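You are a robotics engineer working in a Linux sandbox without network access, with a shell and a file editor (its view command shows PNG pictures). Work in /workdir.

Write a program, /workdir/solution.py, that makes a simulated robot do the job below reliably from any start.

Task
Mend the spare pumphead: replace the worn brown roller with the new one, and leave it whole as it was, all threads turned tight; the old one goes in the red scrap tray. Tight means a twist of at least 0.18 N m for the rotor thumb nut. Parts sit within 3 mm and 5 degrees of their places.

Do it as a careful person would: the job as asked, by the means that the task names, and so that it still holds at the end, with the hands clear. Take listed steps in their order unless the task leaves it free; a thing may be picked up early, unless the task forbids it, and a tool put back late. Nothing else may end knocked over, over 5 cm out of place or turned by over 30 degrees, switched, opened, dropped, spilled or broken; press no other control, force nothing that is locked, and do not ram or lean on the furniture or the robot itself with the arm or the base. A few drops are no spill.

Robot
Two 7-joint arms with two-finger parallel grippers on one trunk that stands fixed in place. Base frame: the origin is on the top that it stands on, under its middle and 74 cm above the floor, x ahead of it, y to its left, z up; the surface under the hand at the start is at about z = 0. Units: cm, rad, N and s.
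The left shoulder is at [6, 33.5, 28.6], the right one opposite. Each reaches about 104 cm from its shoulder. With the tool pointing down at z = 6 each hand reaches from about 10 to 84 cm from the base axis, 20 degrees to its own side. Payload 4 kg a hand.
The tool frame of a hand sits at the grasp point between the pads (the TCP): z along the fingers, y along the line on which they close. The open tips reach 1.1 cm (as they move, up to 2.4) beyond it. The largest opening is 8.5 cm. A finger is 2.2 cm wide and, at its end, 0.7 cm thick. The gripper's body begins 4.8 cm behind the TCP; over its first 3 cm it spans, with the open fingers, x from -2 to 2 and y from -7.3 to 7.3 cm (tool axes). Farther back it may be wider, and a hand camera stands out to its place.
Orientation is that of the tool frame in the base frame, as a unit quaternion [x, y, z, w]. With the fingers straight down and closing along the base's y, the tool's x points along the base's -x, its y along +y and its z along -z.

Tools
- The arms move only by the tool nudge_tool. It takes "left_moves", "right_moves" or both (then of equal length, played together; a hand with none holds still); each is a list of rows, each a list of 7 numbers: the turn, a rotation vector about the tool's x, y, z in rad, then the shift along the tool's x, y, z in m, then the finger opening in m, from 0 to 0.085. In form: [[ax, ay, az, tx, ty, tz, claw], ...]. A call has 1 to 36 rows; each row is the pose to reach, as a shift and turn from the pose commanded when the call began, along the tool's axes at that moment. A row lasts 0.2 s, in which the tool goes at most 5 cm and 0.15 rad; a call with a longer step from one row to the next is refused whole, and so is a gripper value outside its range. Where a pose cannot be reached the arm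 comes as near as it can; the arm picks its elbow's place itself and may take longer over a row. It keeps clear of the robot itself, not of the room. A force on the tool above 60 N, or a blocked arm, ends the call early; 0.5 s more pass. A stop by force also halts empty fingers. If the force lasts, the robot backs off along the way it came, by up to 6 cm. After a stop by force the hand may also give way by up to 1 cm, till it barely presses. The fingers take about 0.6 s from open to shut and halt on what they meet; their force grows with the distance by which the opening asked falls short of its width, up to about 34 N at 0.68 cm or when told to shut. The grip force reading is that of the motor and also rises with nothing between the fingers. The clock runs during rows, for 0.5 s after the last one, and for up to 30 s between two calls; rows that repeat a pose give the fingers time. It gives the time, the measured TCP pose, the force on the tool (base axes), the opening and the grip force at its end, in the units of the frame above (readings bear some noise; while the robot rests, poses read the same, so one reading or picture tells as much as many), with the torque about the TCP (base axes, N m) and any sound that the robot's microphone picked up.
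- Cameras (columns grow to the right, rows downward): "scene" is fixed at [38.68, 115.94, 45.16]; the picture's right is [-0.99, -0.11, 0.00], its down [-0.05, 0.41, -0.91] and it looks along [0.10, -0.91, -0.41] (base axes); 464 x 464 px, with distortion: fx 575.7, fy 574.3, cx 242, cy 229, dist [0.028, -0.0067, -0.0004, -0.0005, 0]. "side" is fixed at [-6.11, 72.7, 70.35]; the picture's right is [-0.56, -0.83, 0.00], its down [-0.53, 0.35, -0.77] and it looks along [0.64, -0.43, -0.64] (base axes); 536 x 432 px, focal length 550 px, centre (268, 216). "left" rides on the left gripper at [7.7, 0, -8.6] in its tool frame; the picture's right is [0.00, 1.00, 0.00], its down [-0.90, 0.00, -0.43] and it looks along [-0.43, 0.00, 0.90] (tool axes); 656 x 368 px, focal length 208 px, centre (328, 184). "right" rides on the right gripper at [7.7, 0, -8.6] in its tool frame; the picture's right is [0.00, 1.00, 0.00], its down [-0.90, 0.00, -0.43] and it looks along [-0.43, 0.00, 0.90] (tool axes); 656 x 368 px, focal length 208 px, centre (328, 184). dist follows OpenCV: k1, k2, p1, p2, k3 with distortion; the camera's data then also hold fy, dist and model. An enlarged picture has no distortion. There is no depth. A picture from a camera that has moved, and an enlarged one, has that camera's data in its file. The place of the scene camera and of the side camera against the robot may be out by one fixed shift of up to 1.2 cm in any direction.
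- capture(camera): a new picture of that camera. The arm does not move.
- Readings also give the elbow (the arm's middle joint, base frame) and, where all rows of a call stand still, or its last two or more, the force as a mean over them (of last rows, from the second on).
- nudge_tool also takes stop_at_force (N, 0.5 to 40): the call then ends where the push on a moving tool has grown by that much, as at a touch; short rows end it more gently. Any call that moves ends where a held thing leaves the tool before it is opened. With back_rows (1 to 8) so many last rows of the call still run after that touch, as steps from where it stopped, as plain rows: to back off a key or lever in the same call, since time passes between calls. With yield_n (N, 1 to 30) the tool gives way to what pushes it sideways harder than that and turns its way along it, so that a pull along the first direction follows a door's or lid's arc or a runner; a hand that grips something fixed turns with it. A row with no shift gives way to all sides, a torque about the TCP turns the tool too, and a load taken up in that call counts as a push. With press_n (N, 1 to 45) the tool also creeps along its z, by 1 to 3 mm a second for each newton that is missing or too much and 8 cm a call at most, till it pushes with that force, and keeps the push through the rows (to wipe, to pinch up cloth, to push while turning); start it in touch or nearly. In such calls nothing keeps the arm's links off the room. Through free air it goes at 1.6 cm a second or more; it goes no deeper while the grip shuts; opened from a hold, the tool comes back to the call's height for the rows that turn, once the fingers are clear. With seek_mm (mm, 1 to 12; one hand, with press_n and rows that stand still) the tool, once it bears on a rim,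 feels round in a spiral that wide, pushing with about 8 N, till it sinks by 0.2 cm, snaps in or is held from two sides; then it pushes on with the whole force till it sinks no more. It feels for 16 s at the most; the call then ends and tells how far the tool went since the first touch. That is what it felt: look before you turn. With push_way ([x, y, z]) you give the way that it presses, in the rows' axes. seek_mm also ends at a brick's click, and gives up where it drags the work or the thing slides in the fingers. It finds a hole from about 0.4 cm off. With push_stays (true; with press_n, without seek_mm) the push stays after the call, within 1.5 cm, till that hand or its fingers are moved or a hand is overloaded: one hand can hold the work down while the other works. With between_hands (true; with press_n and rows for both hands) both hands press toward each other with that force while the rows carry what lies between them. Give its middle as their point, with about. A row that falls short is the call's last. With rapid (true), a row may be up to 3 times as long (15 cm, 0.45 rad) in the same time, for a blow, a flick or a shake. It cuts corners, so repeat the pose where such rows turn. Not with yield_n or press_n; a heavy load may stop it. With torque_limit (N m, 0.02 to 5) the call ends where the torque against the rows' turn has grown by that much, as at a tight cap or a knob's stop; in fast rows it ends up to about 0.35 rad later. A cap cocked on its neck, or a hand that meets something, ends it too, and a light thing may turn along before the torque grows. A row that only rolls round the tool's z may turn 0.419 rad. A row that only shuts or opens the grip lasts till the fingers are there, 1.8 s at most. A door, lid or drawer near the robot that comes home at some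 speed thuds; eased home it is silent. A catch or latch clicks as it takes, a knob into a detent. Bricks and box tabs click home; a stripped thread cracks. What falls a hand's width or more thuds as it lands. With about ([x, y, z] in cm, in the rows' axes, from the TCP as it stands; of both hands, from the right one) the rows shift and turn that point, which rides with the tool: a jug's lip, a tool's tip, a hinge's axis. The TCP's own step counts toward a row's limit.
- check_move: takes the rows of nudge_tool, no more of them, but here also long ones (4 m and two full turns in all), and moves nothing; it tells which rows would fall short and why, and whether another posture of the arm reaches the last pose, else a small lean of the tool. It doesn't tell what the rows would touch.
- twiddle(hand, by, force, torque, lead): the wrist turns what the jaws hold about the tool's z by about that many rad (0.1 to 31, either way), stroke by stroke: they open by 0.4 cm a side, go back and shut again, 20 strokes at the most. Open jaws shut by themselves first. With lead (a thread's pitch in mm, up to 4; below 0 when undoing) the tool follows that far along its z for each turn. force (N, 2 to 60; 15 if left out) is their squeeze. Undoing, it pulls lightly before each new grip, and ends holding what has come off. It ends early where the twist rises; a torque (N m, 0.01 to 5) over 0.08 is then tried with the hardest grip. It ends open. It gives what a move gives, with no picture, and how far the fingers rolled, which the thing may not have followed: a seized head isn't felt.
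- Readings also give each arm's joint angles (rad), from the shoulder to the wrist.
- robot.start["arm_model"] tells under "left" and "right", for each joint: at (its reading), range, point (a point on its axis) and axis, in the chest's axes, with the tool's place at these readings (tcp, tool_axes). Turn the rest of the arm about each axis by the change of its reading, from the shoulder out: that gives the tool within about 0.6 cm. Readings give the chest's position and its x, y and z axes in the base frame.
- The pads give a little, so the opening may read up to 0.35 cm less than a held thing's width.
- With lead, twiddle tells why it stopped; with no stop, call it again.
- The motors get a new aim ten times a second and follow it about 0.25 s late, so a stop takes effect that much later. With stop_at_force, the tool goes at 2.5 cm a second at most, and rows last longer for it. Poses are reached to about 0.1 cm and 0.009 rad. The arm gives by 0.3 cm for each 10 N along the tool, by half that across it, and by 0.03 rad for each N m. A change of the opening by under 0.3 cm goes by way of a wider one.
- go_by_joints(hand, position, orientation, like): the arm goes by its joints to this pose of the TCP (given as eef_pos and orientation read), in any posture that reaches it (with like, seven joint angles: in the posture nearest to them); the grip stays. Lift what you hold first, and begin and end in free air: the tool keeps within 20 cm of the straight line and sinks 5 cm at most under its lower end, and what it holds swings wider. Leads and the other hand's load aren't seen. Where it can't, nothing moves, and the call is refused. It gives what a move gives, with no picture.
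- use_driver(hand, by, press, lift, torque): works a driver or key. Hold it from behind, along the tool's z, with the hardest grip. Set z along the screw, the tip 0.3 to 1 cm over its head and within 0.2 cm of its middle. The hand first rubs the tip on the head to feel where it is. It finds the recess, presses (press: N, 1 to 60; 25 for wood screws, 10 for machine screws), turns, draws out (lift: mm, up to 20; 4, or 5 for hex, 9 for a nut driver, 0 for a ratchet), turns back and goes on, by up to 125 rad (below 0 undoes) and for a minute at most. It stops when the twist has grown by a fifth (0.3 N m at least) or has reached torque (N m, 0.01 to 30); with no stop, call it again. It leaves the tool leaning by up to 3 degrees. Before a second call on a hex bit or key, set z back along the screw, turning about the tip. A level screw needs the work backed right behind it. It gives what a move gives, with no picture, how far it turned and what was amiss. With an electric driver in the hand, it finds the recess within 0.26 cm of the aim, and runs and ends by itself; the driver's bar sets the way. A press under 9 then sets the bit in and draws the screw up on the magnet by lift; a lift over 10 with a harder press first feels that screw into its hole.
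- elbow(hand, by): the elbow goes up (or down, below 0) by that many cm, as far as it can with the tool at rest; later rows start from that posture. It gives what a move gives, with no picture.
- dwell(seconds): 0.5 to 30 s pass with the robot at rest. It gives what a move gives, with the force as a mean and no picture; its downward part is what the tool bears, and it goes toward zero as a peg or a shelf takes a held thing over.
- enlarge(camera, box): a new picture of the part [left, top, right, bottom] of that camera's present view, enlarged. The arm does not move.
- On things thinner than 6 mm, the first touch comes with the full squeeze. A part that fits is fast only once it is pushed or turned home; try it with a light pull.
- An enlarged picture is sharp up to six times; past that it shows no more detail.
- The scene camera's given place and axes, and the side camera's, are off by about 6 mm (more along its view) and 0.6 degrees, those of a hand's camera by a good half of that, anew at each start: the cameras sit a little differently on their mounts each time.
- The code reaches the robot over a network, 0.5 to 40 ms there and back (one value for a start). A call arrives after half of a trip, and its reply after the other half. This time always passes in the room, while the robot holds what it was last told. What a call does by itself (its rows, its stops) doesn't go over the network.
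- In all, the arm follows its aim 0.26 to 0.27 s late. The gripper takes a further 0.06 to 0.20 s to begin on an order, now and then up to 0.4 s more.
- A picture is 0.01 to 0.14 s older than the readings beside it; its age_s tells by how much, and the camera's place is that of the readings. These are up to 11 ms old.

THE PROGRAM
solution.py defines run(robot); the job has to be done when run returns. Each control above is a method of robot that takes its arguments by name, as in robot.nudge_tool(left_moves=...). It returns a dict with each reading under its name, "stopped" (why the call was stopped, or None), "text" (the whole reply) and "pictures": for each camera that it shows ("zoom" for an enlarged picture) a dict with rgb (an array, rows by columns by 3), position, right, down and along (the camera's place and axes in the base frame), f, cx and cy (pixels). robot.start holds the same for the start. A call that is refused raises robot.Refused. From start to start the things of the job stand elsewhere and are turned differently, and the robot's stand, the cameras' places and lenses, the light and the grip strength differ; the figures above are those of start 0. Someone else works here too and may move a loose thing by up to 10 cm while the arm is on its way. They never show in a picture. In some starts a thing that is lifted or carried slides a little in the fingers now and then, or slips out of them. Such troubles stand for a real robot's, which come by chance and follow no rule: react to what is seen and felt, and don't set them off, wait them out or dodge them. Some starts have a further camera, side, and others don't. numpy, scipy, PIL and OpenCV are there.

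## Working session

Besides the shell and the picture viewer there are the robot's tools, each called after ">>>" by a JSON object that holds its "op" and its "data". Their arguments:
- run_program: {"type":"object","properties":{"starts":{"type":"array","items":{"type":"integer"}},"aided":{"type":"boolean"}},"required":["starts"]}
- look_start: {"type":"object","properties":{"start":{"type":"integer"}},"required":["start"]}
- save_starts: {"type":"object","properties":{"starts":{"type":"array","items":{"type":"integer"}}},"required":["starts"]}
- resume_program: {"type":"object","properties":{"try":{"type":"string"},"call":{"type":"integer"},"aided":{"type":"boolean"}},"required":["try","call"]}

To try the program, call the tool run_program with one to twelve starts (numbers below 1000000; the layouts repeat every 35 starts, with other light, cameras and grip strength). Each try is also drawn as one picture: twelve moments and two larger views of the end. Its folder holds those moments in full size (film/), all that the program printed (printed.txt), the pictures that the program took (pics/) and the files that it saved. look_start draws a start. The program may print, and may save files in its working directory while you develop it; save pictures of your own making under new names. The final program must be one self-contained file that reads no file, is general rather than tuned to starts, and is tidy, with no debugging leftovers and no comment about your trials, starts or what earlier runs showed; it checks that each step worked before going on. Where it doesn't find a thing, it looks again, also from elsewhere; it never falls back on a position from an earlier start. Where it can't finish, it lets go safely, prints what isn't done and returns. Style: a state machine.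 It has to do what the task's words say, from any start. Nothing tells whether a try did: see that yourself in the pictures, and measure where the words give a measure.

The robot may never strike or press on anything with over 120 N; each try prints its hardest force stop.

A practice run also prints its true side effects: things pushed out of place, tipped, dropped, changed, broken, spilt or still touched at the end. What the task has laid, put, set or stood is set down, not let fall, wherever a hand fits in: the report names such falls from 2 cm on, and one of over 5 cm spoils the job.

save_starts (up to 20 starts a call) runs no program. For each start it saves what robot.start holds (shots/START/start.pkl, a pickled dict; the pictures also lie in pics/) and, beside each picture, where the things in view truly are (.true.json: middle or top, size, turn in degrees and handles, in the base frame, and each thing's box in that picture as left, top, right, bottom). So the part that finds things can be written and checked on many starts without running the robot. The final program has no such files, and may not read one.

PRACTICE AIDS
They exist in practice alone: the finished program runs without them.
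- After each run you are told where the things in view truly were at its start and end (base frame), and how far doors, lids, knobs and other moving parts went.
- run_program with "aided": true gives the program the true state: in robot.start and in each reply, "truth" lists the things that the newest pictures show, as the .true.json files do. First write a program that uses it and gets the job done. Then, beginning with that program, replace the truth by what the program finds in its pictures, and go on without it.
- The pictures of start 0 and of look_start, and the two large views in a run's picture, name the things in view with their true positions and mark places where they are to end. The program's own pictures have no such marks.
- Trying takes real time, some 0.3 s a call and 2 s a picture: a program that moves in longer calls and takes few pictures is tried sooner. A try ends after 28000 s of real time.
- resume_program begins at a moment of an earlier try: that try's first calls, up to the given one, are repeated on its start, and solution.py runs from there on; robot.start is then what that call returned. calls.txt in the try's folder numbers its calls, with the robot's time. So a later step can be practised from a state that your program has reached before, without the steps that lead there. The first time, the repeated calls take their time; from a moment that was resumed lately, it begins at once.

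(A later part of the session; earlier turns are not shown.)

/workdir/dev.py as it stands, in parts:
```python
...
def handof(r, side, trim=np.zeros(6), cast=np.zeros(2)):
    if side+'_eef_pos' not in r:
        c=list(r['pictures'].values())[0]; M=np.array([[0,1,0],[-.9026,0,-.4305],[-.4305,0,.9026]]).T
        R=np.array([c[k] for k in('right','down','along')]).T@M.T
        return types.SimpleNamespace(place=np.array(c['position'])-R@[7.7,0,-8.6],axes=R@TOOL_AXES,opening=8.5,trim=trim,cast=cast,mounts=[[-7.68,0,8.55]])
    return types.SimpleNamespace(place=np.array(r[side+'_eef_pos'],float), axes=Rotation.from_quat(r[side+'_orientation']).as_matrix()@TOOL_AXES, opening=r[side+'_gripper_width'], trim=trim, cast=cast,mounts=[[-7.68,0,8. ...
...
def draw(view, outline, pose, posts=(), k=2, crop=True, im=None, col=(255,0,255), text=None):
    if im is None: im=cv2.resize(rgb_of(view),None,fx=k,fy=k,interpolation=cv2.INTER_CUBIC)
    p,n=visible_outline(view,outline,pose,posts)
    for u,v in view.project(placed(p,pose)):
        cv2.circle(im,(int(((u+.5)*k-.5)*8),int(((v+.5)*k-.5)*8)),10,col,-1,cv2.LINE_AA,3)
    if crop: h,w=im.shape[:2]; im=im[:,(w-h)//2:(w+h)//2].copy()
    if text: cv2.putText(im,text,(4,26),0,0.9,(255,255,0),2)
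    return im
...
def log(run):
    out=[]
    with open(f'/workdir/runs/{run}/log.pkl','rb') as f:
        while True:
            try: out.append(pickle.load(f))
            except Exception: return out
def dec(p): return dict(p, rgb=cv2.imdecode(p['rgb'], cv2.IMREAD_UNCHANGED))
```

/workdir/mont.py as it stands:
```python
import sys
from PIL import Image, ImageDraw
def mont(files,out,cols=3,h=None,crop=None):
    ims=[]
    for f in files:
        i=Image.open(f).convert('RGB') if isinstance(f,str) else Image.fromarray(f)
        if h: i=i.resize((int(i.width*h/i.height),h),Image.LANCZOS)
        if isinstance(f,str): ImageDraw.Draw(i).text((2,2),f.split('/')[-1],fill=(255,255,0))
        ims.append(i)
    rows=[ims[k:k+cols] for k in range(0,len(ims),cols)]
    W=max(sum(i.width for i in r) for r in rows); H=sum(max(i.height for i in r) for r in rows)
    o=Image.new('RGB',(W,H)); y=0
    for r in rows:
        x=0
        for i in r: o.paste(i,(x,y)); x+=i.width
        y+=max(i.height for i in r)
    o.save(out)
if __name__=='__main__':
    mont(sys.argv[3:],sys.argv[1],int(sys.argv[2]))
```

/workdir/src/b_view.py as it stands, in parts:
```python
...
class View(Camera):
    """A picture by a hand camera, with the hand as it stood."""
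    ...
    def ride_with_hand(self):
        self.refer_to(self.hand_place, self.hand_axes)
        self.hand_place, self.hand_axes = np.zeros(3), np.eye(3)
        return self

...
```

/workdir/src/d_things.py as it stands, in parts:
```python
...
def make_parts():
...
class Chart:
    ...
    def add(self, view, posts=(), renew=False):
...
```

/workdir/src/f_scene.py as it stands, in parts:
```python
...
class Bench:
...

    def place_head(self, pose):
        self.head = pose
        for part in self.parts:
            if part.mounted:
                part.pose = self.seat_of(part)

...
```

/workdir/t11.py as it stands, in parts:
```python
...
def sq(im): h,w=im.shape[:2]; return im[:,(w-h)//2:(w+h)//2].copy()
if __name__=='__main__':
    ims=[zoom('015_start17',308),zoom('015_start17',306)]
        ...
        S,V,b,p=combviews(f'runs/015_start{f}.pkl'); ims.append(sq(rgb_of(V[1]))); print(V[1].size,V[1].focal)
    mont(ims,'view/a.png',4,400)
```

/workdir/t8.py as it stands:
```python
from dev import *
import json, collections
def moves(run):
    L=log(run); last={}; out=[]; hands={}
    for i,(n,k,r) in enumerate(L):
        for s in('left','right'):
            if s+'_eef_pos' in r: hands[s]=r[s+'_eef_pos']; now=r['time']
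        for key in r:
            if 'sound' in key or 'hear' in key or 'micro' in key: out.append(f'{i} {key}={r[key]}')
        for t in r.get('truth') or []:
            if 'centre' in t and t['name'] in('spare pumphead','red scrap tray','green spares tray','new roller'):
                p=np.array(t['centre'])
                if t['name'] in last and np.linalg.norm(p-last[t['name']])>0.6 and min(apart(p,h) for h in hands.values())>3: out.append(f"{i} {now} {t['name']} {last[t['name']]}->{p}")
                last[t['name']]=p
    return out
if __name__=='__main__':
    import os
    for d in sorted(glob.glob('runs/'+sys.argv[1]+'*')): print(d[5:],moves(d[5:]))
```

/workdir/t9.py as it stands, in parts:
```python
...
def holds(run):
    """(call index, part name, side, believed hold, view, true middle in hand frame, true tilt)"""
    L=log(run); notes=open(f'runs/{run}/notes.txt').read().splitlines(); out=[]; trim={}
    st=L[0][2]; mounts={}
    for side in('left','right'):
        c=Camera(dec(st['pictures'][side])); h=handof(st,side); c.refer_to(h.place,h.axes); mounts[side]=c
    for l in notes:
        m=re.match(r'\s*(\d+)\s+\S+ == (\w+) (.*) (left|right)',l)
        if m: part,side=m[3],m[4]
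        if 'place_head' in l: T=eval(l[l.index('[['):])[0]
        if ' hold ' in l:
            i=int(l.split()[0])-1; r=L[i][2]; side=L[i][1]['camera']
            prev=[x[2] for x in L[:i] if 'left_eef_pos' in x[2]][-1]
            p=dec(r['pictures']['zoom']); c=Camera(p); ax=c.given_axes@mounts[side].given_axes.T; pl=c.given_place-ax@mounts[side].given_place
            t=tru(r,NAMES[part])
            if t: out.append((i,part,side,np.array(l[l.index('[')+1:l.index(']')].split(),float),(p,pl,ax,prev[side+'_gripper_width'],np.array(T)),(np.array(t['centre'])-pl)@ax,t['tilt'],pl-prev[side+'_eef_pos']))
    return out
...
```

>>> {"op": "run_program", "data": {"starts": [35,36,37,38,40,42,43,45,46,47,48,58], "aided": true}}

```text
start 35: the program ran to its end; ended at 745 s after 347 calls; force stops 0; side effects: none; picture: runs/017_start35/film.png
truly, at the start (base frame, cm): spare pumphead middle [43.0, 36.7, 4.2], turned -175.0 degrees; new roller middle [36.0, 21.8, 1.2], turned 67.0 degrees; white roller middle [41.3, 35.5, 4.7], turned -175.0 degrees; white roller middle [44.9, 35.8, 4.7], turned -175.0 degrees; rotor disc middle [43.0, 36.7, 6.3], turned -175.0 degrees; brass collar middle [43.0, 36.7, 7.2], turned -175.0 degrees; rotor thumb nut middle [43.0, 36.7, 8.6], turned -175.0 degrees; clear rotor cover middle [43.0, 36.7, 7.6], turned -175.0 degrees; worn brown roller middle [42.9, 38.8, 4.7], turned -175.0 degrees; red scrap tray top [61.9, 60.6, 0.4], turned -157.0 degrees; red scrap tray middle [61.9, 60.6, 1.4], turned -157.0 degrees; green spares tray middle [24.4, 30.9, 0.6], turned -137.0 degrees
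truly, at the end (base frame, cm): spare pumphead middle [43.0, 36.7, 4.2], turned -175.0 degrees; new roller middle [42.8, 38.8, 4.7], turned 102.0 degrees; white roller middle [41.3, 35.6, 4.7], turned -175.0 degrees; white roller middle [44.9, 35.9, 4.7], turned -175.0 degrees; rotor disc middle [43.1, 36.8, 6.3], turned -175.0 degrees; brass collar middle [43.0, 36.7, 7.2], turned -175.0 degrees; rotor thumb nut middle [43.0, 36.7, 8.6], turned -167.0 degrees; clear rotor cover middle [43.0, 36.7, 7.6], turned -174.0 degrees; worn brown roller middle [61.6, 60.3, 1.6], turned -160.0 degrees; red scrap tray top [61.9, 60.6, 0.4], turned -157.0 degrees
cover: set aside
thumb nut: set aside
collar: set aside
disc: set aside
worn roller: put in the scrap tray
new roller: mounted
disc: mounted
collar: mounted
thumb nut: mounted
cover: mounted
The pumphead is mended.
real 1225 cpu 29

start 36: the program ran to its end; ended at 685 s after 278 calls; force stops 0; side effects: none; picture: runs/017_start36/film.png
truly, at the start (base frame, cm): spare pumphead middle [30.5, 34.2, 4.2], turned -172.0 degrees; new roller middle [23.8, 45.4, 1.2], turned 15.0 degrees; white roller middle [28.9, 32.9, 4.7], turned -172.0 degrees; white roller middle [32.5, 33.4, 4.7], turned -172.0 degrees; rotor disc middle [30.5, 34.2, 6.3], turned -172.0 degrees; brass collar middle [30.5, 34.2, 7.2], turned -172.0 degrees; rotor thumb nut middle [30.5, 34.2, 8.6], turned -172.0 degrees; clear rotor cover middle [30.5, 34.2, 7.6], turned -172.0 degrees; worn brown roller middle [30.2, 36.3, 4.7], turned -172.0 degrees; red scrap tray top [44.5, 62.6, 0.4], turned -160.0 degrees; red scrap tray middle [44.5, 62.6, 1.4], turned -160.0 degrees; green spares tray middle [15.4, 17.9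, 0.6], turned -116.0 degrees
truly, at the end (base frame, cm): spare pumphead middle [30.5, 34.2, 4.2], turned -171.0 degrees; new roller middle [30.2, 36.2, 4.7], turned -21.0 degrees; white roller middle [28.9, 32.9, 4.7], turned -171.0 degrees; white roller middle [32.5, 33.4, 4.7], turned -171.0 degrees; rotor disc middle [30.6, 34.2, 6.3], turned -171.0 degrees; brass collar middle [30.5, 34.2, 7.2], turned -171.0 degrees; rotor thumb nut middle [30.5, 34.2, 8.6], turned 73.0 degrees; clear rotor cover middle [30.5, 34.2, 7.6], turned -171.0 degrees; worn brown roller middle [44.2, 62.2, 1.6], turned -141.0 degrees; red scrap tray top [44.5, 62.6, 0.4], turned -160.0 degrees
cover: set aside
thumb nut: set aside
collar: set aside
disc: set aside
worn roller: put in the scrap tray
new roller: mounted
disc: mounted
collar: mounted
thumb nut: mounted
cover: mounted
The pumphead is mended.
real 1117 cpu 17

start 37: the program ran to its end; ended at 696 s after 275 calls; force stops 0; side effects: none; picture: runs/017_start37/film.png
truly, at the start (base frame, cm): spare pumphead middle [37.4, 32.3, 4.2], turned -157.0 degrees; new roller middle [14.8, 17.1, 1.6], turned -74.0 degrees; white roller middle [36.1, 30.7, 4.7], turned -157.0 degrees; white roller middle [39.5, 32.1, 4.7], turned -157.0 degrees; rotor disc middle [37.4, 32.3, 6.3], turned -157.0 degrees; brass collar middle [37.4, 32.3, 7.2], turned -157.0 degrees; rotor thumb nut middle [37.4, 32.3, 8.6], turned -157.0 degrees; clear rotor cover middle [37.4, 32.3, 7.6], turned -157.0 degrees; worn brown roller middle [36.6, 34.3, 4.7], turned -157.0 degrees; red scrap tray top [53.8, 51.7, 0.4], turned -141.0 degrees; red scrap tray middle [53.8, 51.7, 1.4], turned -141.0 degrees; green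 spares tray middle [16.6, 18.1, 0.6], turned -103.0 degrees
truly, at the end (base frame, cm): spare pumphead middle [37.4, 32.3, 4.2], turned -157.0 degrees; new roller middle [36.6, 34.2, 4.7], turned 69.0 degrees; white roller middle [36.1, 30.6, 4.7], turned -157.0 degrees; white roller middle [39.4, 32.0, 4.7], turned -157.0 degrees; rotor disc middle [37.3, 32.3, 6.3], turned -157.0 degrees; brass collar middle [37.3, 32.3, 7.2], turned -157.0 degrees; rotor thumb nut middle [37.4, 32.3, 8.6], turned -102.0 degrees; clear rotor cover middle [37.4, 32.3, 7.6], turned -157.0 degrees; worn brown roller middle [53.5, 51.6, 1.6], turned -142.0 degrees; red scrap tray top [53.8, 51.7, 0.4], turned -141.0 degrees
cover: set aside
thumb nut: set aside
collar: set aside
disc: set aside
worn roller: put in the scrap tray
new roller: mounted
disc: mounted
collar: mounted
thumb nut: mounted
cover: mounted
The pumphead is mended.
real 1238 cpu 20

start 38: the program ran to its end; ended at 640 s after 236 calls; force stops 0; side effects: none; picture: runs/017_start38/film.png
truly, at the start (base frame, cm): spare pumphead middle [49.0, -34.7, 4.2], turned -174.0 degrees; new roller middle [33.8, -26.4, 1.2], turned 78.0 degrees; white roller middle [47.3, -36.0, 4.7], turned -174.0 degrees; white roller middle [50.9, -35.6, 4.7], turned -174.0 degrees; rotor disc middle [49.0, -34.7, 6.3], turned -174.0 degrees; brass collar middle [49.0, -34.7, 7.2], turned -174.0 degrees; rotor thumb nut middle [49.0, -34.7, 8.6], turned -174.0 degrees; clear rotor cover middle [49.0, -34.7, 7.6], turned -174.0 degrees; worn brown roller middle [48.8, -32.7, 4.7], turned -174.0 degrees; red scrap tray top [61.6, -52.2, 0.4], turned 104.0 degrees; green spares tray middle [35.1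, -12.1, 0.6], turned 126.0 degrees; red scrap tray middle [61.6, -52.2, 1.4], turned 104.0 degrees
truly, at the end (base frame, cm): spare pumphead middle [49.0, -34.7, 4.2], turned -174.0 degrees; new roller middle [48.8, -32.7, 4.7], turned 52.0 degrees; white roller middle [47.3, -36.0, 4.7], turned -174.0 degrees; white roller middle [50.9, -35.6, 4.7], turned -174.0 degrees; rotor disc middle [49.0, -34.7, 6.3], turned -174.0 degrees; brass collar middle [49.0, -34.7, 7.2], turned -174.0 degrees; rotor thumb nut middle [49.0, -34.7, 8.6], turned -180.0 degrees; clear rotor cover middle [49.0, -34.7, 7.6], turned -174.0 degrees; worn brown roller middle [61.4, -52.0, 1.6], turned 171.0 degrees; red scrap tray top [61.6, -52.2, 0.4], turned 104.0 degrees
cover: set aside
thumb nut: set aside
collar: set aside
disc: set aside
worn roller: put in the scrap tray
new roller: mounted
disc: mounted
collar: mounted
thumb nut: mounted
cover: mounted
The pumphead is mended.
real 1096 cpu 15

start 40: the program ran to its end; ended at 678 s after 273 calls; force stops 0; side effects: none; picture: runs/017_start40/film.png
truly, at the start (base frame, cm): spare pumphead middle [45.3, -29.3, 4.2], turned 164.0 degrees; new roller middle [40.9, -6.0, 1.2], turned -17.0 degrees; white roller middle [43.3, -29.8, 4.7], turned 164.0 degrees; white roller middle [46.8, -30.8, 4.7], turned 164.0 degrees; rotor disc middle [45.3, -29.3, 6.3], turned 164.0 degrees; brass collar middle [45.3, -29.3, 7.2], turned 164.0 degrees; rotor thumb nut middle [45.3, -29.3, 8.6], turned 164.0 degrees; clear rotor cover middle [45.3, -29.3, 7.6], turned 164.0 degrees; worn brown roller middle [45.9, -27.3, 4.7], turned 164.0 degrees; red scrap tray top [58.8, -42.7, 0.4], turned 140.0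 degrees; red scrap tray middle [58.8, -42.7, 1.4], turned 140.0 degrees; green spares tray middle [25.4, -10.2, 0.6], turned 135.0 degrees
truly, at the end (base frame, cm): spare pumphead middle [45.3, -29.3, 4.2], turned 164.0 degrees; new roller middle [45.9, -27.3, 4.7], turned -48.0 degrees; white roller middle [43.4, -29.8, 4.7], turned 164.0 degrees; white roller middle [46.8, -30.8, 4.7], turned 164.0 degrees; rotor disc middle [45.4, -29.4, 6.3], turned 164.0 degrees; brass collar middle [45.3, -29.3, 7.2], turned 165.0 degrees; rotor thumb nut middle [45.3, -29.3, 8.6], turned -144.0 degrees; clear rotor cover middle [45.3, -29.3, 7.6], turned 169.0 degrees; worn brown roller middle [58.4, -42.7, 1.6], turned 148.0 degrees; red scrap tray top [58.8, -42.7, 0.4], turned 140.0 degrees
cover: set aside
thumb nut: set aside
collar: set aside
disc: set aside
worn roller: put in the scrap tray
new roller: mounted
disc: mounted
collar: mounted
thumb nut: mounted
cover: mounted
The pumphead is mended.
real 1218 cpu 18

start 42: the program ran to its end; ended at 709 s after 319 calls; force stops 0; side effects: none; picture: runs/017_start42/film.png
truly, at the start (base frame, cm): spare pumphead middle [46.3, -35.0, 4.2], turned 151.0 degrees; new roller middle [34.3, -26.8, 1.2], turned 4.0 degrees; white roller middle [44.2, -35.1, 4.7], turned 151.0 degrees; white roller middle [47.4, -36.8, 4.7], turned 151.0 degrees; rotor disc middle [46.3, -35.0, 6.3], turned 151.0 degrees; brass collar middle [46.3, -35.0, 7.2], turned 151.0 degrees; rotor thumb nut middle [46.3, -35.0, 8.6], turned 151.0 degrees; clear rotor cover middle [46.3, -35.0, 7.6], turned 151.0 degrees; worn brown roller middle [47.4, -33.2, 4.7], turned 151.0 degrees; red scrap tray top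 [59.1, -50.8, 0.4], turned 169.0 degrees; red scrap tray middle [59.1, -50.8, 1.4], turned 169.0 degrees; green spares tray middle [29.7, -17.6, 0.6], turned 150.0 degrees
truly, at the end (base frame, cm): spare pumphead middle [46.3, -35.0, 4.2], turned 151.0 degrees; new roller middle [47.4, -33.2, 4.7], turned -41.0 degrees; white roller middle [44.2, -35.1, 4.7], turned 151.0 degrees; white roller middle [47.4, -36.8, 4.7], turned 151.0 degrees; rotor disc middle [46.3, -35.1, 6.3], turned 151.0 degrees; brass collar middle [46.4, -35.1, 7.2], turned 148.0 degrees; rotor thumb nut middle [46.3, -35.0, 8.6], turned -149.0 degrees; clear rotor cover middle [46.3, -35.0, 7.6], turned 148.0 degrees; worn brown roller middle [58.8, -50.8, 1.6], turned 136.0 degrees; red scrap tray top [59.1, -50.8, 0.4], turned 169.0 degrees
cover: set aside
thumb nut: set aside
collar: set aside
disc: set aside
worn roller: put in the scrap tray
new roller: mounted
disc: mounted
collar: mounted
thumb nut: mounted
cover: mounted
The pumphead is mended.
real 1252 cpu 24

start 43: the program ran to its end; ended at 674 s after 255 calls; force stops 0; side effects: none; picture: runs/017_start43/film.png
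truly, at the start (base frame, cm): spare pumphead middle [44.2, -34.9, 4.2], turned 123.0 degrees; new roller middle [45.2, -8.9, 1.2], turned -162.0 degrees; white roller middle [42.3, -33.9, 4.7], turned 123.0 degrees; white roller middle [44.3, -37.0, 4.7], turned 123.0 degrees; rotor disc middle [44.2, -34.9, 6.3], turned 123.0 degrees; brass collar middle [44.2, -34.9, 7.2], turned 123.0 degrees; rotor thumb nut middle [44.2, -34.9, 8.6], turned 123.0 degrees; clear rotor cover middle [44.2, -34.9, 7.6], turned 123.0 degrees; worn brown roller middle [45.9, -33.7, 4.7], turned 123.0 degrees; red scrap tray top [60.5, -49.2, 0.4], turned 150.0 degrees; red scrap tray middle [60.5, -49.2, 1.4], turned 150.0 degrees; green spares tray middle [37.1, -19.2, 0.6], turned 125.0 degrees; plate board middle [42.5, -67.9, -15.7], turned 135.0 degrees
truly, at the end (base frame, cm): spare pumphead middle [44.1, -34.8, 4.2], turned 123.0 degrees; new roller middle [45.8, -33.7, 4.7], turned -166.0 degrees; white roller middle [42.3, -33.9, 4.7], turned 123.0 degrees; white roller middle [44.2, -36.9, 4.7], turned 121.0 degrees; rotor disc middle [44.1, -34.8, 6.3], turned 123.0 degrees; brass collar middle [44.1, -34.8, 7.2], turned 122.0 degrees; rotor thumb nut middle [44.1, -34.8, 8.6], turned -131.0 degrees; clear rotor cover middle [44.1, -34.8, 7.6], turned 123.0 degrees; worn brown roller middle [60.4, -49.0, 1.6], turned 108.0 degrees; red scrap tray top [60.5, -49.2, 0.4], turned 150.0 degrees
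cover: set aside
thumb nut: set aside
collar: set aside
disc: set aside
worn roller: put in the scrap tray
new roller: mounted
disc: mounted
collar: mounted
thumb nut: mounted
cover: mounted
The pumphead is mended.
real 1179 cpu 17

start 45: the program ran to its end; ended at 676 s after 259 calls; force stops 0; side effects: none; picture: runs/017_start45/film.png
truly, at the start (base frame, cm): spare pumphead middle [50.2, -23.3, 4.2], turned 86.0 degrees; new roller middle [54.0, -3.5, 1.2], turned 94.0 degrees; white roller middle [49.2, -21.4, 4.7], turned 86.0 degrees; white roller middle [49.0, -25.0, 4.7], turned 86.0 degrees; rotor disc middle [50.2, -23.3, 6.3], turned 86.0 degrees; brass collar middle [50.2, -23.3, 7.2], turned 86.0 degrees; rotor thumb nut middle [50.2, -23.3, 8.6], turned 86.0 degrees; clear rotor cover middle [50.2, -23.3, 7.6], turned 86.0 degrees; worn brown roller middle [52.3, -23.4, 4.7], turned 86.0 degrees; red scrap tray top [64.8, -34.7, 0.4], turned 159.0 degrees; green spares tray middle [34.2, -4.8, 0.6], turned 152.0 degrees; red scrap tray middle [64.8, -34.7, 1.4], turned 159.0 degrees
truly, at the end (base frame, cm): spare pumphead middle [50.2, -23.3, 4.2], turned 86.0 degrees; new roller middle [52.3, -23.4, 4.7], turned 74.0 degrees; white roller middle [49.3, -21.4, 4.7], turned 86.0 degrees; white roller middle [49.0, -25.0, 4.7], turned 86.0 degrees; rotor disc middle [50.2, -23.3, 6.3], turned 86.0 degrees; brass collar middle [50.2, -23.3, 7.2], turned 75.0 degrees; rotor thumb nut middle [50.2, -23.3, 8.6], turned -157.0 degrees; clear rotor cover middle [50.2, -23.3, 7.6], turned 86.0 degrees; worn brown roller middle [64.4, -34.8, 1.6], turned 72.0 degrees; red scrap tray top [64.8, -34.7, 0.4], turned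 159.0 degrees
cover: set aside
thumb nut: set aside
set_aside: the collar is not in the fingers
collar: set aside
disc: set aside
worn roller: put in the scrap tray
new roller: mounted
disc: mounted
collar: mounted
thumb nut: mounted
cover: mounted
The pumphead is mended.
real 1219 cpu 19

start 46: the program ran to its end; ended at 646 s after 242 calls; force stops 0; side effects: none; picture: runs/017_start46/film.png
truly, at the start (base frame, cm): spare pumphead middle [44.2, -3.1, 4.2], turned 99.0 degrees; new roller middle [22.9, 11.4, 1.2], turned 20.0 degrees; white roller middle [42.9, -1.4, 4.7], turned 99.0 degrees; white roller middle [43.5, -5.0, 4.7], turned 99.0 degrees; rotor disc middle [44.2, -3.1, 6.3], turned 99.0 degrees; brass collar middle [44.2, -3.1, 7.2], turned 99.0 degrees; rotor thumb nut middle [44.2, -3.1, 8.6], turned 99.0 degrees; clear rotor cover middle [44.2, -3.1, 7.6], turned 99.0 degrees; worn brown roller middle [46.3, -2.8, 4.7], turned 99.0 degrees; red scrap tray top [21.3, -10.4, 0.4], turned 106.0 degrees; green spares tray middle [34.8, 13.5, 0.6], turned 83.0 degrees; red scrap tray middle [21.3, -10.4, 1.4], turned 106.0 degrees
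truly, at the end (base frame, cm): spare pumphead middle [44.3, -3.1, 4.2], turned 99.0 degrees; new roller middle [46.3, -2.8, 4.7], turned 1.0 degrees; white roller middle [43.0, -1.5, 4.7], turned 99.0 degrees; white roller middle [43.5, -5.1, 4.7], turned 99.0 degrees; rotor disc middle [44.3, -3.1, 6.3], turned 99.0 degrees; brass collar middle [44.3, -3.1, 7.2], turned 100.0 degrees; rotor thumb nut middle [44.3, -3.1, 8.6], turned -161.0 degrees; clear rotor cover middle [44.3, -3.1, 7.6], turned 99.0 degrees; worn brown roller middle [21.1, -10.8, 1.6], turned 114.0 degrees; red scrap tray top [21.3, -10.4, 0.4], turned 106.0 degrees
cover: set aside
thumb nut: set aside
collar: set aside
disc: set aside
worn roller: put in the scrap tray
new roller: mounted
disc: mounted
collar: mounted
thumb nut: mounted
cover: mounted
The pumphead is mended.
real 1131 cpu 16

start 47: the program ran to its end; ended at 645 s after 237 calls; force stops 0; side effects: none; picture: runs/017_start47/film.png
truly, at the start (base frame, cm): spare pumphead middle [48.6, -28.8, 4.2], turned 138.0 degrees; new roller middle [35.3, -21.2, 1.2], turned 148.0 degrees; white roller middle [46.6, -28.3, 4.7], turned 138.0 degrees; white roller middle [49.3, -30.8, 4.7], turned 138.0 degrees; rotor disc middle [48.6, -28.8, 6.3], turned 138.0 degrees; brass collar middle [48.6, -28.8, 7.2], turned 138.0 degrees; rotor thumb nut middle [48.6, -28.8, 8.6], turned 138.0 degrees; clear rotor cover middle [48.6, -28.8, 7.6], turned 138.0 degrees; worn brown roller middle [50.0, -27.2, 4.7], turned 138.0 degrees; red scrap tray top [57.8, -44.4, 0.4], turned 111.0 degrees; red scrap tray middle [57.8, -44.4, 1.4], turned 111.0 degrees; green spares tray middle [26.7, -7.7, 0.6], turned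 142.0 degrees
truly, at the end (base frame, cm): spare pumphead middle [48.6, -28.8, 4.2], turned 137.0 degrees; new roller middle [50.1, -27.2, 4.7], turned 136.0 degrees; white roller middle [46.6, -28.3, 4.7], turned 137.0 degrees; white roller middle [49.3, -30.8, 4.7], turned 137.0 degrees; rotor disc middle [48.6, -28.8, 6.3], turned 137.0 degrees; brass collar middle [48.6, -28.8, 7.2], turned 138.0 degrees; rotor thumb nut middle [48.6, -28.8, 8.6], turned 159.0 degrees; clear rotor cover middle [48.6, -28.8, 7.6], turned 138.0 degrees; worn brown roller middle [57.7, -44.4, 1.6], turned 124.0 degrees; red scrap tray top [57.8, -44.4, 0.4], turned 111.0 degrees
cover: set aside
thumb nut: set aside
collar: set aside
disc: set aside
worn roller: put in the scrap tray
new roller: mounted
disc: mounted
collar: mounted
thumb nut: mounted
cover: mounted
The pumphead is mended.
real 1157 cpu 16

start 48: the program ran to its end; ended at 654 s after 244 calls; force stops 0; side effects: none; picture: runs/017_start48/film.png
truly, at the start (base frame, cm): spare pumphead middle [43.0, -17.5, 4.2], turned 154.0 degrees; new roller middle [38.4, -3.4, 1.2], turned 128.0 degrees; white roller middle [40.9, -17.6, 4.7], turned 154.0 degrees; white roller middle [44.2, -19.2, 4.7], turned 154.0 degrees; rotor disc middle [43.0, -17.5, 6.3], turned 154.0 degrees; brass collar middle [43.0, -17.5, 7.2], turned 154.0 degrees; rotor thumb nut middle [43.0, -17.5, 8.6], turned 154.0 degrees; clear rotor cover middle [43.0, -17.5, 7.6], turned 154.0 degrees; worn brown roller middle [44.0, -15.6, 4.7], turned 154.0 degrees; red scrap tray top [58.5, -45.5, 0.4], turned 115.0 degrees; red scrap tray middle [58.5, -45.5, 1.4], turned 115.0 degrees; green spares tray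 middle [23.2, -9.1, 0.6], turned 127.0 degrees
truly, at the end (base frame, cm): spare pumphead middle [43.0, -17.5, 4.2], turned 154.0 degrees; new roller middle [44.0, -15.6, 4.7], turned 117.0 degrees; white roller middle [40.9, -17.7, 4.7], turned 154.0 degrees; white roller middle [44.2, -19.3, 4.7], turned 154.0 degrees; rotor disc middle [43.0, -17.5, 6.3], turned 154.0 degrees; brass collar middle [43.0, -17.5, 7.2], turned 154.0 degrees; rotor thumb nut middle [43.0, -17.5, 8.6], turned -155.0 degrees; clear rotor cover middle [43.0, -17.5, 7.6], turned 154.0 degrees; worn brown roller middle [58.4, -45.5, 1.6], turned 134.0 degrees; red scrap tray top [58.5, -45.5, 0.4], turned 115.0 degrees
cover: set aside
thumb nut: set aside
collar: set aside
disc: set aside
worn roller: put in the scrap tray
new roller: mounted
disc: mounted
collar: mounted
thumb nut: mounted
cover: mounted
The pumphead is mended.
real 1108 cpu 15

start 58: the program ran to its end; ended at 696 s after 273 calls; force stops 0; side effects: none; picture: runs/017_start58/film.png
truly, at the start (base frame, cm): spare pumphead middle [30.7, 32.7, 4.2], turned -119.0 degrees; new roller middle [11.9, 21.5, 1.6], turned 15.0 degrees; white roller middle [30.7, 30.6, 4.7], turned -119.0 degrees; white roller middle [32.5, 33.7, 4.7], turned -119.0 degrees; rotor disc middle [30.7, 32.7, 6.3], turned -119.0 degrees; brass collar middle [30.7, 32.7, 7.2], turned -119.0 degrees; rotor thumb nut middle [30.7, 32.7, 8.6], turned -119.0 degrees; clear rotor cover middle [30.7, 32.7, 7.6], turned -119.0 degrees; worn brown roller middle [28.9, 33.7, 4.7], turned -119.0 degrees; red scrap tray top [40.3, 47.3, 0.4], turned -104.0 degrees; red scrap tray middle [40.3, 47.3, 1.4], turned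 -104.0 degrees
truly, at the end (base frame, cm): spare pumphead middle [30.7, 32.6, 4.2], turned -119.0 degrees; new roller middle [28.9, 33.6, 4.7], turned 30.0 degrees; white roller middle [30.7, 30.6, 4.7], turned -119.0 degrees; white roller middle [32.5, 33.7, 4.7], turned -119.0 degrees; rotor disc middle [30.7, 32.7, 6.3], turned -119.0 degrees; brass collar middle [30.7, 32.6, 7.2], turned -118.0 degrees; rotor thumb nut middle [30.7, 32.6, 8.6], turned -127.0 degrees; clear rotor cover middle [30.7, 32.6, 7.6], turned -119.0 degrees; worn brown roller middle [39.8, 47.0, 1.6], turned -105.0 degrees; red scrap tray top [40.3, 47.3, 0.4], turned -104.0 degrees
cover: set aside
thumb nut: set aside
collar: set aside
disc: set aside
worn roller: put in the scrap tray
new roller: mounted
disc: mounted
collar: mounted
thumb nut: mounted
cover: mounted
The pumphead is mended.
real 1157 cpu 18
```

```bash
cd /workdir; for s in 35 42 45; do echo "--- $s"; grep -E '==|!!' runs/017_start$s/notes.txt | awk '{printf "%s:%s %s | ", $1,$4,$5}' | fold -w 220; echo; done; python t8.py 017 | cut -c1-400
```

```text
--- 35
1:survey cover | 6:calibrate cover | 28:reach_mounted cover | 36:lift cover | 37:set_aside cover | 43:inspect cover | 44:hunt cover | 48:found cover | 48:reach_mounted thumb | 54:unscrew thumb | 64:lift thumb | 65:set_as
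ide thumb | 71:inspect thumb | 72:found thumb | 72:reach_mounted collar | 80:lift collar | 81:set_aside collar | 87:inspect collar | 88:found collar | 88:reach_mounted disc | 98:lift disc | 99:set_aside disc | 105:inspec
t disc | 106:found disc | 106:find_worn worn | 108:reach_mounted worn | 117:lift worn | 118:scrap worn | 125:inspect worn | 126:found worn | 127:reach_loose new | 136:lift new | 137:bring new | 145:push_home new | 149:re
ach_loose disc | 159:lift disc | 160:bring disc | 168:push_home disc | 172:reach_loose collar | 181:lift collar | 182:bring collar | 189:push_home collar | 194:reach_loose thumb | 203:lift thumb | 204:bring thumb | 213:s
tart_thread thumb | 217:tighten thumb | 226:reach_loose cover | 229:hunt cover | 233:found cover | 233:reach_loose cover | 243:lift cover | 244:bring cover | 248:set_aside cover | 254:inspect cover | 255:hunt cover | 259
:found cover | 259:reach_loose cover | 269:lift cover | 270:bring cover | 274:set_aside cover | 280:inspect cover | 281:found cover | 281:reach_loose cover | 289:lift cover | 290:bring cover | 294:set_aside cover | 300:i
nspect cover | 301:hunt cover | 305:found cover | 305:reach_loose cover | 314:lift cover | 315:bring cover | 319:set_aside cover | 325:inspect cover | 326:found cover | 326:reach_loose cover | 334:lift cover | 335:bring 
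cover | 342:push_home cover | 346:finish left | 
--- 42
1:survey cover | 6:calibrate cover | 28:reach_mounted cover | 37:lift cover | 38:set_aside cover | 44:inspect cover | 45:hunt cover | 49:found cover | 49:reach_mounted thumb | 56:unscrew thumb | 67:lift thumb | 68:set_as
ide thumb | 74:inspect thumb | 75:found thumb | 75:reach_mounted collar | 85:lift collar | 86:set_aside collar | 92:inspect collar | 93:found collar | 93:reach_mounted disc | 103:lift disc | 104:set_aside disc | 110:insp
ect disc | 111:found disc | 111:find_worn worn | 113:reach_mounted worn | 123:lift worn | 124:scrap worn | 131:inspect worn | 132:found worn | 133:reach_loose new | 142:lift new | 143:bring new | 152:push_home new | 156:
reach_loose disc | 165:lift disc | 166:bring disc | 173:push_home disc | 178:reach_loose collar | 184:hunt collar | 188:found collar | 188:reach_loose collar | 198:lift collar | 199:bring collar | 206:push_home collar | 
212:reach_loose thumb | 221:lift thumb | 222:bring thumb | 229:start_thread thumb | 233:tighten thumb | 242:reach_loose cover | 245:hunt cover | 249:found cover | 249:reach_loose cover | 259:lift cover | 260:bring cover 
| 264:set_aside cover | 270:inspect cover | 271:found cover | 271:reach_loose cover | 280:lift cover | 281:bring cover | 285:set_aside cover | 291:inspect cover | 292:hunt cover | 296:found cover | 296:reach_loose cover 
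| 305:lift cover | 306:bring cover | 315:push_home cover | 319:finish right | 
--- 45
1:survey cover | 6:calibrate cover | 28:reach_mounted cover | 36:lift cover | 37:set_aside cover | 43:inspect cover | 44:hunt cover | 48:found cover | 48:reach_mounted thumb | 54:unscrew thumb | 64:lift thumb | 65:set_as
ide thumb | 71:inspect thumb | 72:found thumb | 72:reach_mounted collar | 80:lift collar | 81:set_aside collar | 85:Trouble('the collar | 85:recover collar | 87:hunt collar | 91:found collar | 91:reach_mounted disc | 101
:lift disc | 102:set_aside disc | 108:inspect disc | 109:found disc | 109:find_worn worn | 111:reach_mounted worn | 119:lift worn | 120:scrap worn | 127:inspect worn | 128:found worn | 129:reach_loose new | 139:lift new 
| 140:bring new | 147:push_home new | 152:reach_loose disc | 160:lift disc | 161:bring disc | 168:push_home disc | 173:reach_loose collar | 183:lift collar | 184:bring collar | 191:push_home collar | 196:reach_loose thum
b | 208:lift thumb | 209:bring thumb | 216:start_thread thumb | 220:tighten thumb | 229:reach_loose cover | 234:hunt cover | 238:found cover | 238:reach_loose cover | 246:lift cover | 247:bring cover | 254:push_home cove
r | 259:finish right | 
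017_start35 ['36 heard=pop', '342 heard=snap']
017_start36 ['35 heard=pop', '273 heard=snap']
017_start37 ['42 heard=pop', '270 heard=snap']
017_start38 ['37 heard=pop', '232 heard=snap']
017_start40 ['36 heard=pop', '269 heard=snap']
017_start42 ['37 heard=pop', '315 heard=snap']
017_start43 ['36 heard=pop', '126 344.9 new roller [45.2 -8.9  1.2]->[ 47.8 -15.    1.2]', '127 345.6 new roller [ 47.8 -15.    1.2]->[ 48.6 -16.6   1.2]', '251 heard=snap']
017_start45 ['36 heard=pop', '255 heard=snap']
017_start46 ['37 heard=pop', '237 heard=snap']
017_start47 ['35 heard=pop', '233 heard=snap']
017_start48 ['36 heard=pop', '240 heard=snap']
017_start58 ['36 heard=pop', '268 heard=snap']
```

View /workdir/runs/017_start45/film.png

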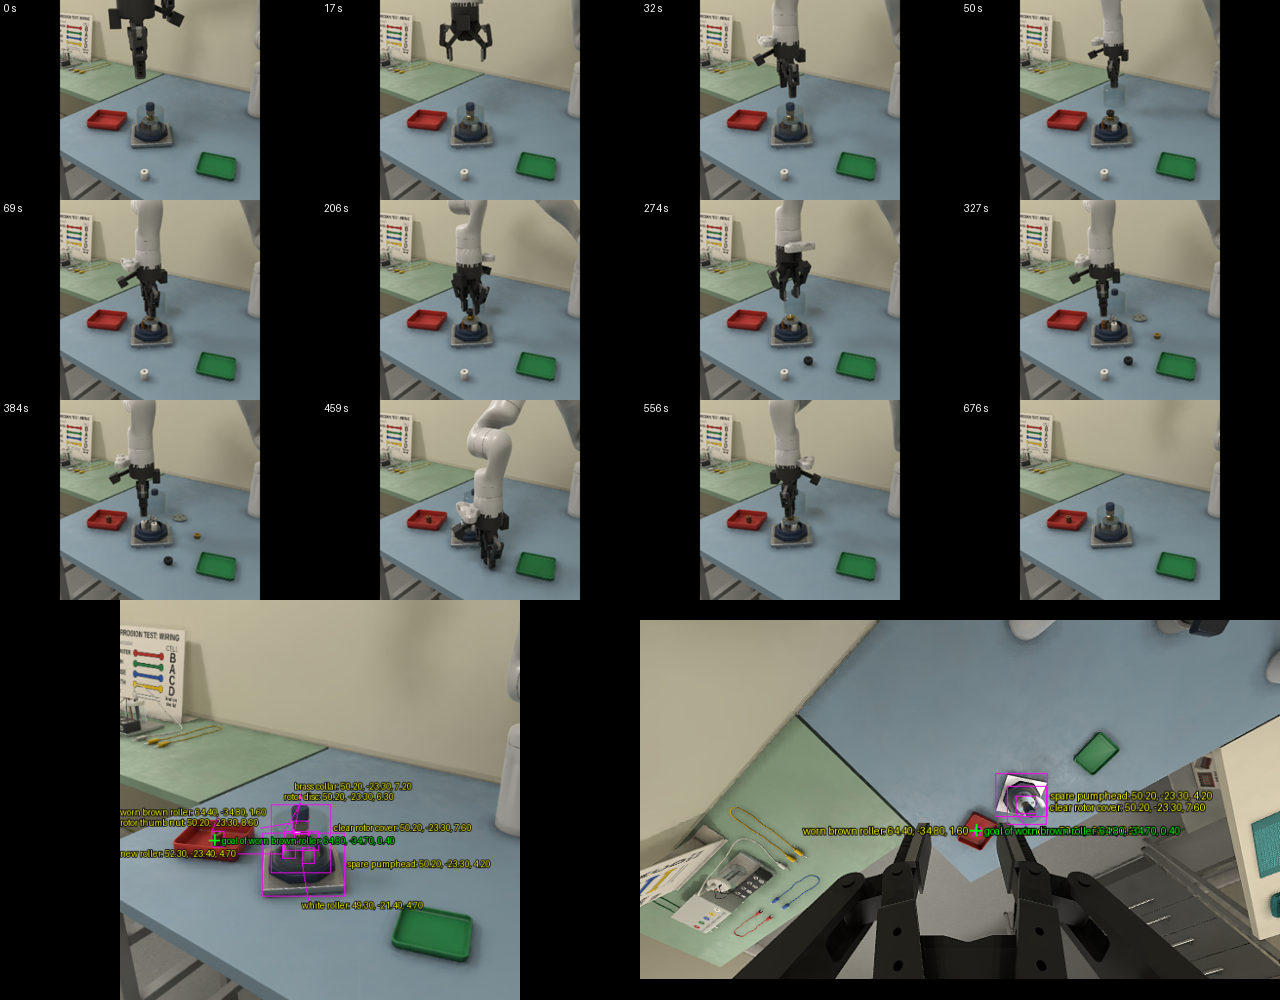

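```bash
cd /workdir; awk '$1>=226' runs/017_start35/notes.txt | grep -E 'judge|hold|==' | cut -c1-170 | head -70; echo; grep -h 'judge cover' runs/01[67]*/notes.txt | awk '{print $NF}' | sort -n | awk '{a[NR]=$1} END{for(i=0;i<=20;i++) printf "%s ", a[int(1+i*(NR-1)/20)]; print ""}'
```

```text
 226  613.2    judge thumb nut [42.97 36.73  7.74  0.    0.    0.09] 0.87
 226  613.2 == reach_loose cover left
 229  615.7    judge cover [62.03 32.64 -0.01  0.    0.    0.09] 0.66
 229  615.7 == hunt cover left
 233  617.0    judge cover [62.07 32.61 -0.01  0.    0.    0.09] 0.78
 233  617.0    judge cover [67.03 28.44  4.72 -1.22 -1.18  0.09] 0.35
 233  617.0 == found cover left [62.07 32.61  8.  ] tilt 0.00 true [62.1, 32.6, 4.6] tilt 0
 233  617.0 == reach_loose cover left
 236  619.5    judge cover [62.04 32.67 -0.01  0.    0.    0.09] 0.76
 239  621.4    judge cover [62.02 32.67 -0.01  0.    0.    0.09] 0.59
 243  626.5 == lift cover left
 244  627.6 == bring cover left
 248  630.1    judge cover [-0.03  0.02 -9.64  0.    0.   -1.83] 0.51
 248  630.1    judge cover [ 1.11  0.03 -9.73  0.   -0.14 -1.83] 0.64
 248  630.1    hold [ 1.11  0.03 -9.73  0.   -0.14 -1.83] w 2.80
 248  630.1 == set_aside cover left
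 254  640.3 == inspect cover left
 255  640.3    judge cover [61.97 32.49 -0.01  0.    0.    0.09] 0.68
 255  640.3    judge cover [55.64 39.37  4.75  1.08  1.08  0.09] 0.37
 255  640.3 == hunt cover left
 259  642.4    judge cover [61.99 32.46 -0.01  0.    0.    0.09] 0.81
 259  642.4    judge cover [66.94 28.23  4.72 -1.23 -1.16  0.09] 0.35
 259  642.4 == found cover left [61.99 32.46  8.  ] tilt 0.00 true [62.0, 32.5, 4.6] tilt 0
 259  642.4 == reach_loose cover left
 262  645.2    judge cover [61.96 32.5  -0.01  0.    0.    0.09] 0.66
 266  647.9    judge cover [61.94 32.5  -0.01  0.    0.    0.09] 0.59
 269  652.2 == lift cover left
 270  653.3 == bring cover left
 274  655.9    judge cover [-0.02  0.03 -9.68  0.    0.   -1.83] 0.53
 274  655.9    judge cover [ 1.12  0.03 -9.74  0.   -0.14 -1.83] 0.64
 274  655.9    hold [ 1.12  0.03 -9.74  0.   -0.14 -1.83] w 2.81
 274  655.9 == set_aside cover left
 280  666.2 == inspect cover left
 281  666.2    judge cover [62.25 31.98 -0.01  0.    0.    0.09] 0.70
 281  666.2    judge cover [57.61 40.19  4.75  1.32  0.78  0.09] 0.46
 281  666.2 == found cover left [62.25 31.98  8.  ] tilt 0.00 true [62.3, 32.1, 4.6] tilt 0
 281  666.2 == reach_loose cover left
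 284  668.0    judge cover [62.27 32.09 -0.01  0.    0.    0.09] 0.65
 286  669.3    judge cover [62.26 32.08 -0.01  0.    0.    0.09] 0.60
 289  674.3 == lift cover left
 290  675.5 == bring cover left
 294  678.0    judge cover [-0.01  0.04 -9.68  0.    0.   -1.84] 0.56
 294  678.0    judge cover [ 1.16  0.03 -9.78  0.   -0.14 -1.84] 0.68
 294  678.0    hold [ 1.16  0.03 -9.78  0.   -0.14 -1.84] w 2.80
 294  678.0 == set_aside cover left
 300  688.4 == inspect cover left
 301  688.4    judge cover [62.07 32.49 -0.01  0.    0.    0.09] 0.64
 301  688.4    judge cover [63.27 26.27  4.72 -1.52 -0.37  0.09] 0.33
 301  688.4 == hunt cover left
 305  690.5    judge cover [62.09 32.47 -0.01  0.    0.    0.09] 0.81
 305  690.5    judge cover [67.13 27.48  4.71 -1.11 -1.04  0.09] 0.30
 305  690.5 == found cover left [62.09 32.47  8.  ] tilt 0.00 true [62.1, 32.5, 4.6] tilt 0
 305  690.5 == reach_loose cover left
 308  693.4    judge cover [62.07 32.48 -0.01  0.    0.    0.09] 0.70
 310  694.6    judge cover [62.08 32.49 -0.01  0.    0.    0.09] 0.61
 314  699.6 == lift cover left
 315  700.7 == bring cover left
 319  703.3    judge cover [-0.07  0.03 -9.73  0.    0.   -1.84] 0.55
 319  703.3    judge cover [ 0.93  0.04 -9.82  0.   -0.12 -1.84] 0.65
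 319  703.3    hold [ 0.93  0.04 -9.82  0.   -0.12 -1.84] w 2.79
 319  703.3 == set_aside cover left
 325  713.7 == inspect cover left
 326  713.7    judge cover [62.14 40.76 -0.01  0.    0.    0.09] 0.72
 326  713.7    judge cover [57.34 49.    4.75  1.33  0.82  0.09] 0.42
 326  713.7 == found cover left [62.14 40.76  8.  ] tilt 0.00 true [62.2, 40.7, 4.6] tilt 0
 326  713.7 == reach_loose cover left
 329  715.9    judge cover [62.14 40.74 -0.01  0.    0.    0.09] 0.68
 331  717.2    judge cover [62.16 40.76 -0.01  0.    0.    0.09] 0.58
 334  721.5 == lift cover left
 335  722.7 == bring cover left

0.17 0.23 0.28 0.33 0.51 0.57 0.61 0.64 0.67 0.68 0.72 0.74 0.77 0.78 0.80 0.81 0.82 0.83 0.84 0.85 0.88 
```

```bash
cd /workdir; cat > t12.py <<'EOF'
from dev import *
import re
def trim_of(run):
    for l in open(f'runs/{run}/notes.txt'):
        if 'place_head' in l: return np.array(eval(l[l.index('[['):])[0])
def view_at(run,n,L=None):
    L=L or log(run)
    r=L[n-1][2]; name,kw,_=L[n-1]
    side=kw['camera']; k=n-1
    while side+'_eef_pos' not in L[k][2]: k-=1
    return View(dec(list(r['pictures'].values())[0]),handof(L[k][2],side,trim_of(run)))
if __name__=='__main__':
    run='017_start35'; L=log(run); cover=make_parts()[0]; ims=[]
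    v=view_at(run,248,L).ride_with_hand()
    ims.append(draw(v,cover.outline,np.array([-0.03,0.02,-9.64,0,0,-1.83]),k=1)); ims.append(draw(v,cover.outline,np.array([1.11,0.03,-9.73,0,-.14,-1.83]),k=1))
    ims.append(draw(view_at(run,239,L),cover.outline,np.array([62.02,32.67,0,0,0,0]),k=1))
    ims.append(draw(view_at(run,229,L),cover.outline,np.array([62.02,32.67,0,0,0,0]),k=1))
    print([i.shape for i in ims])
    mont(ims,'view/a.png',2,700)
EOF
python t12.py
```

```text
[(368, 368, 3), (368, 368, 3), (368, 368, 3), (368, 368, 3)]
```

View /workdir/view/a.png

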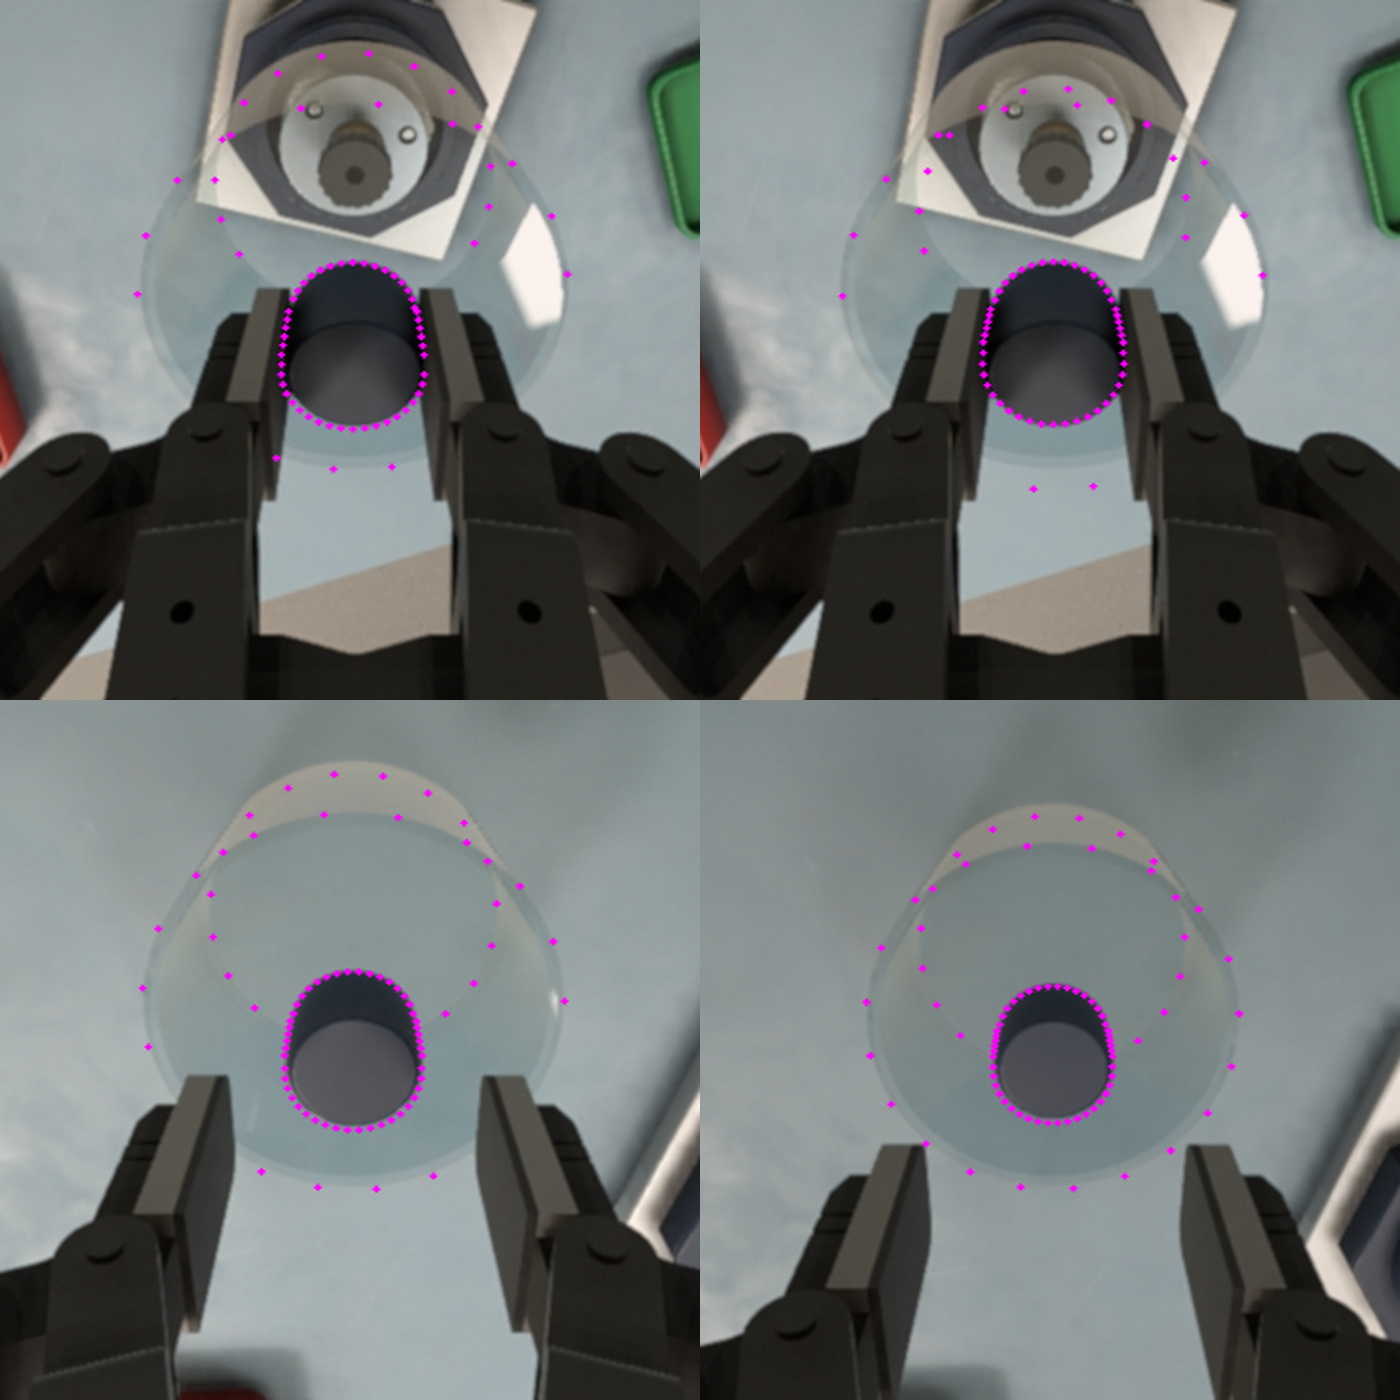

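```bash
cd /workdir; cat > t13.py <<'EOF'
from t12 import *
import os
def judged(run,part):
    out=[];state=None
    for l in open(f'runs/{run}/notes.txt'):
        w=l.split()
        if len(w)>3 and w[2]=='==': state=w[3]
        m=re.match(r'\s*(\d+)\s+\S+\s+judge '+part+r' \[(.*)\] (\S+)',l)
        if m: out.append((int(m[1]),state,np.array(m[2].split(),float),float(m[3])))
    return out
if __name__=='__main__':
    D=[]
    for run in sorted(os.listdir('runs')):
        if run[:3] not in('016','017'): continue
        L=log(run); seen=set()
        for n,state,pose,score in judged(run,'cover'):
            if n in seen: continue
            seen.add(n); t=tru(L[n-1][2],'clear rotor cover')
            if t is None: continue
            v=view_at(run,n,L); v.level=v.level.astype(np.float16)
            D.append((run,n,state,pose,score,t,v))
    pickle.dump([(a,b,c,d,e,f,vars(v)) for a,b,c,d,e,f,v in D],open('/tmp/coverviews.pkl','wb')); print(len(D)); print(D[0][:6])
    import collections; print(collections.Counter(d[2] for d in D))
EOF
python t13.py
```

```text
176
('016_start25', 45, 'inspect', array([ 39.47, -12.01,  -0.01,   0.  ,   0.  ,   0.1 ]), 0.86, {'name': 'clear rotor cover', 'centre': [39.5, -12.0, 4.6], 'size': [9.5, 9.5, 9.1], 'yaw': 96.0, 'tilt': 0, 'foot_top_z': [0.0, 9.1]})
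Counter({'reach_loose': 71, 'inspect': 33, 'bring': 33, 'push_home': 24, 'hunt': 15})
```

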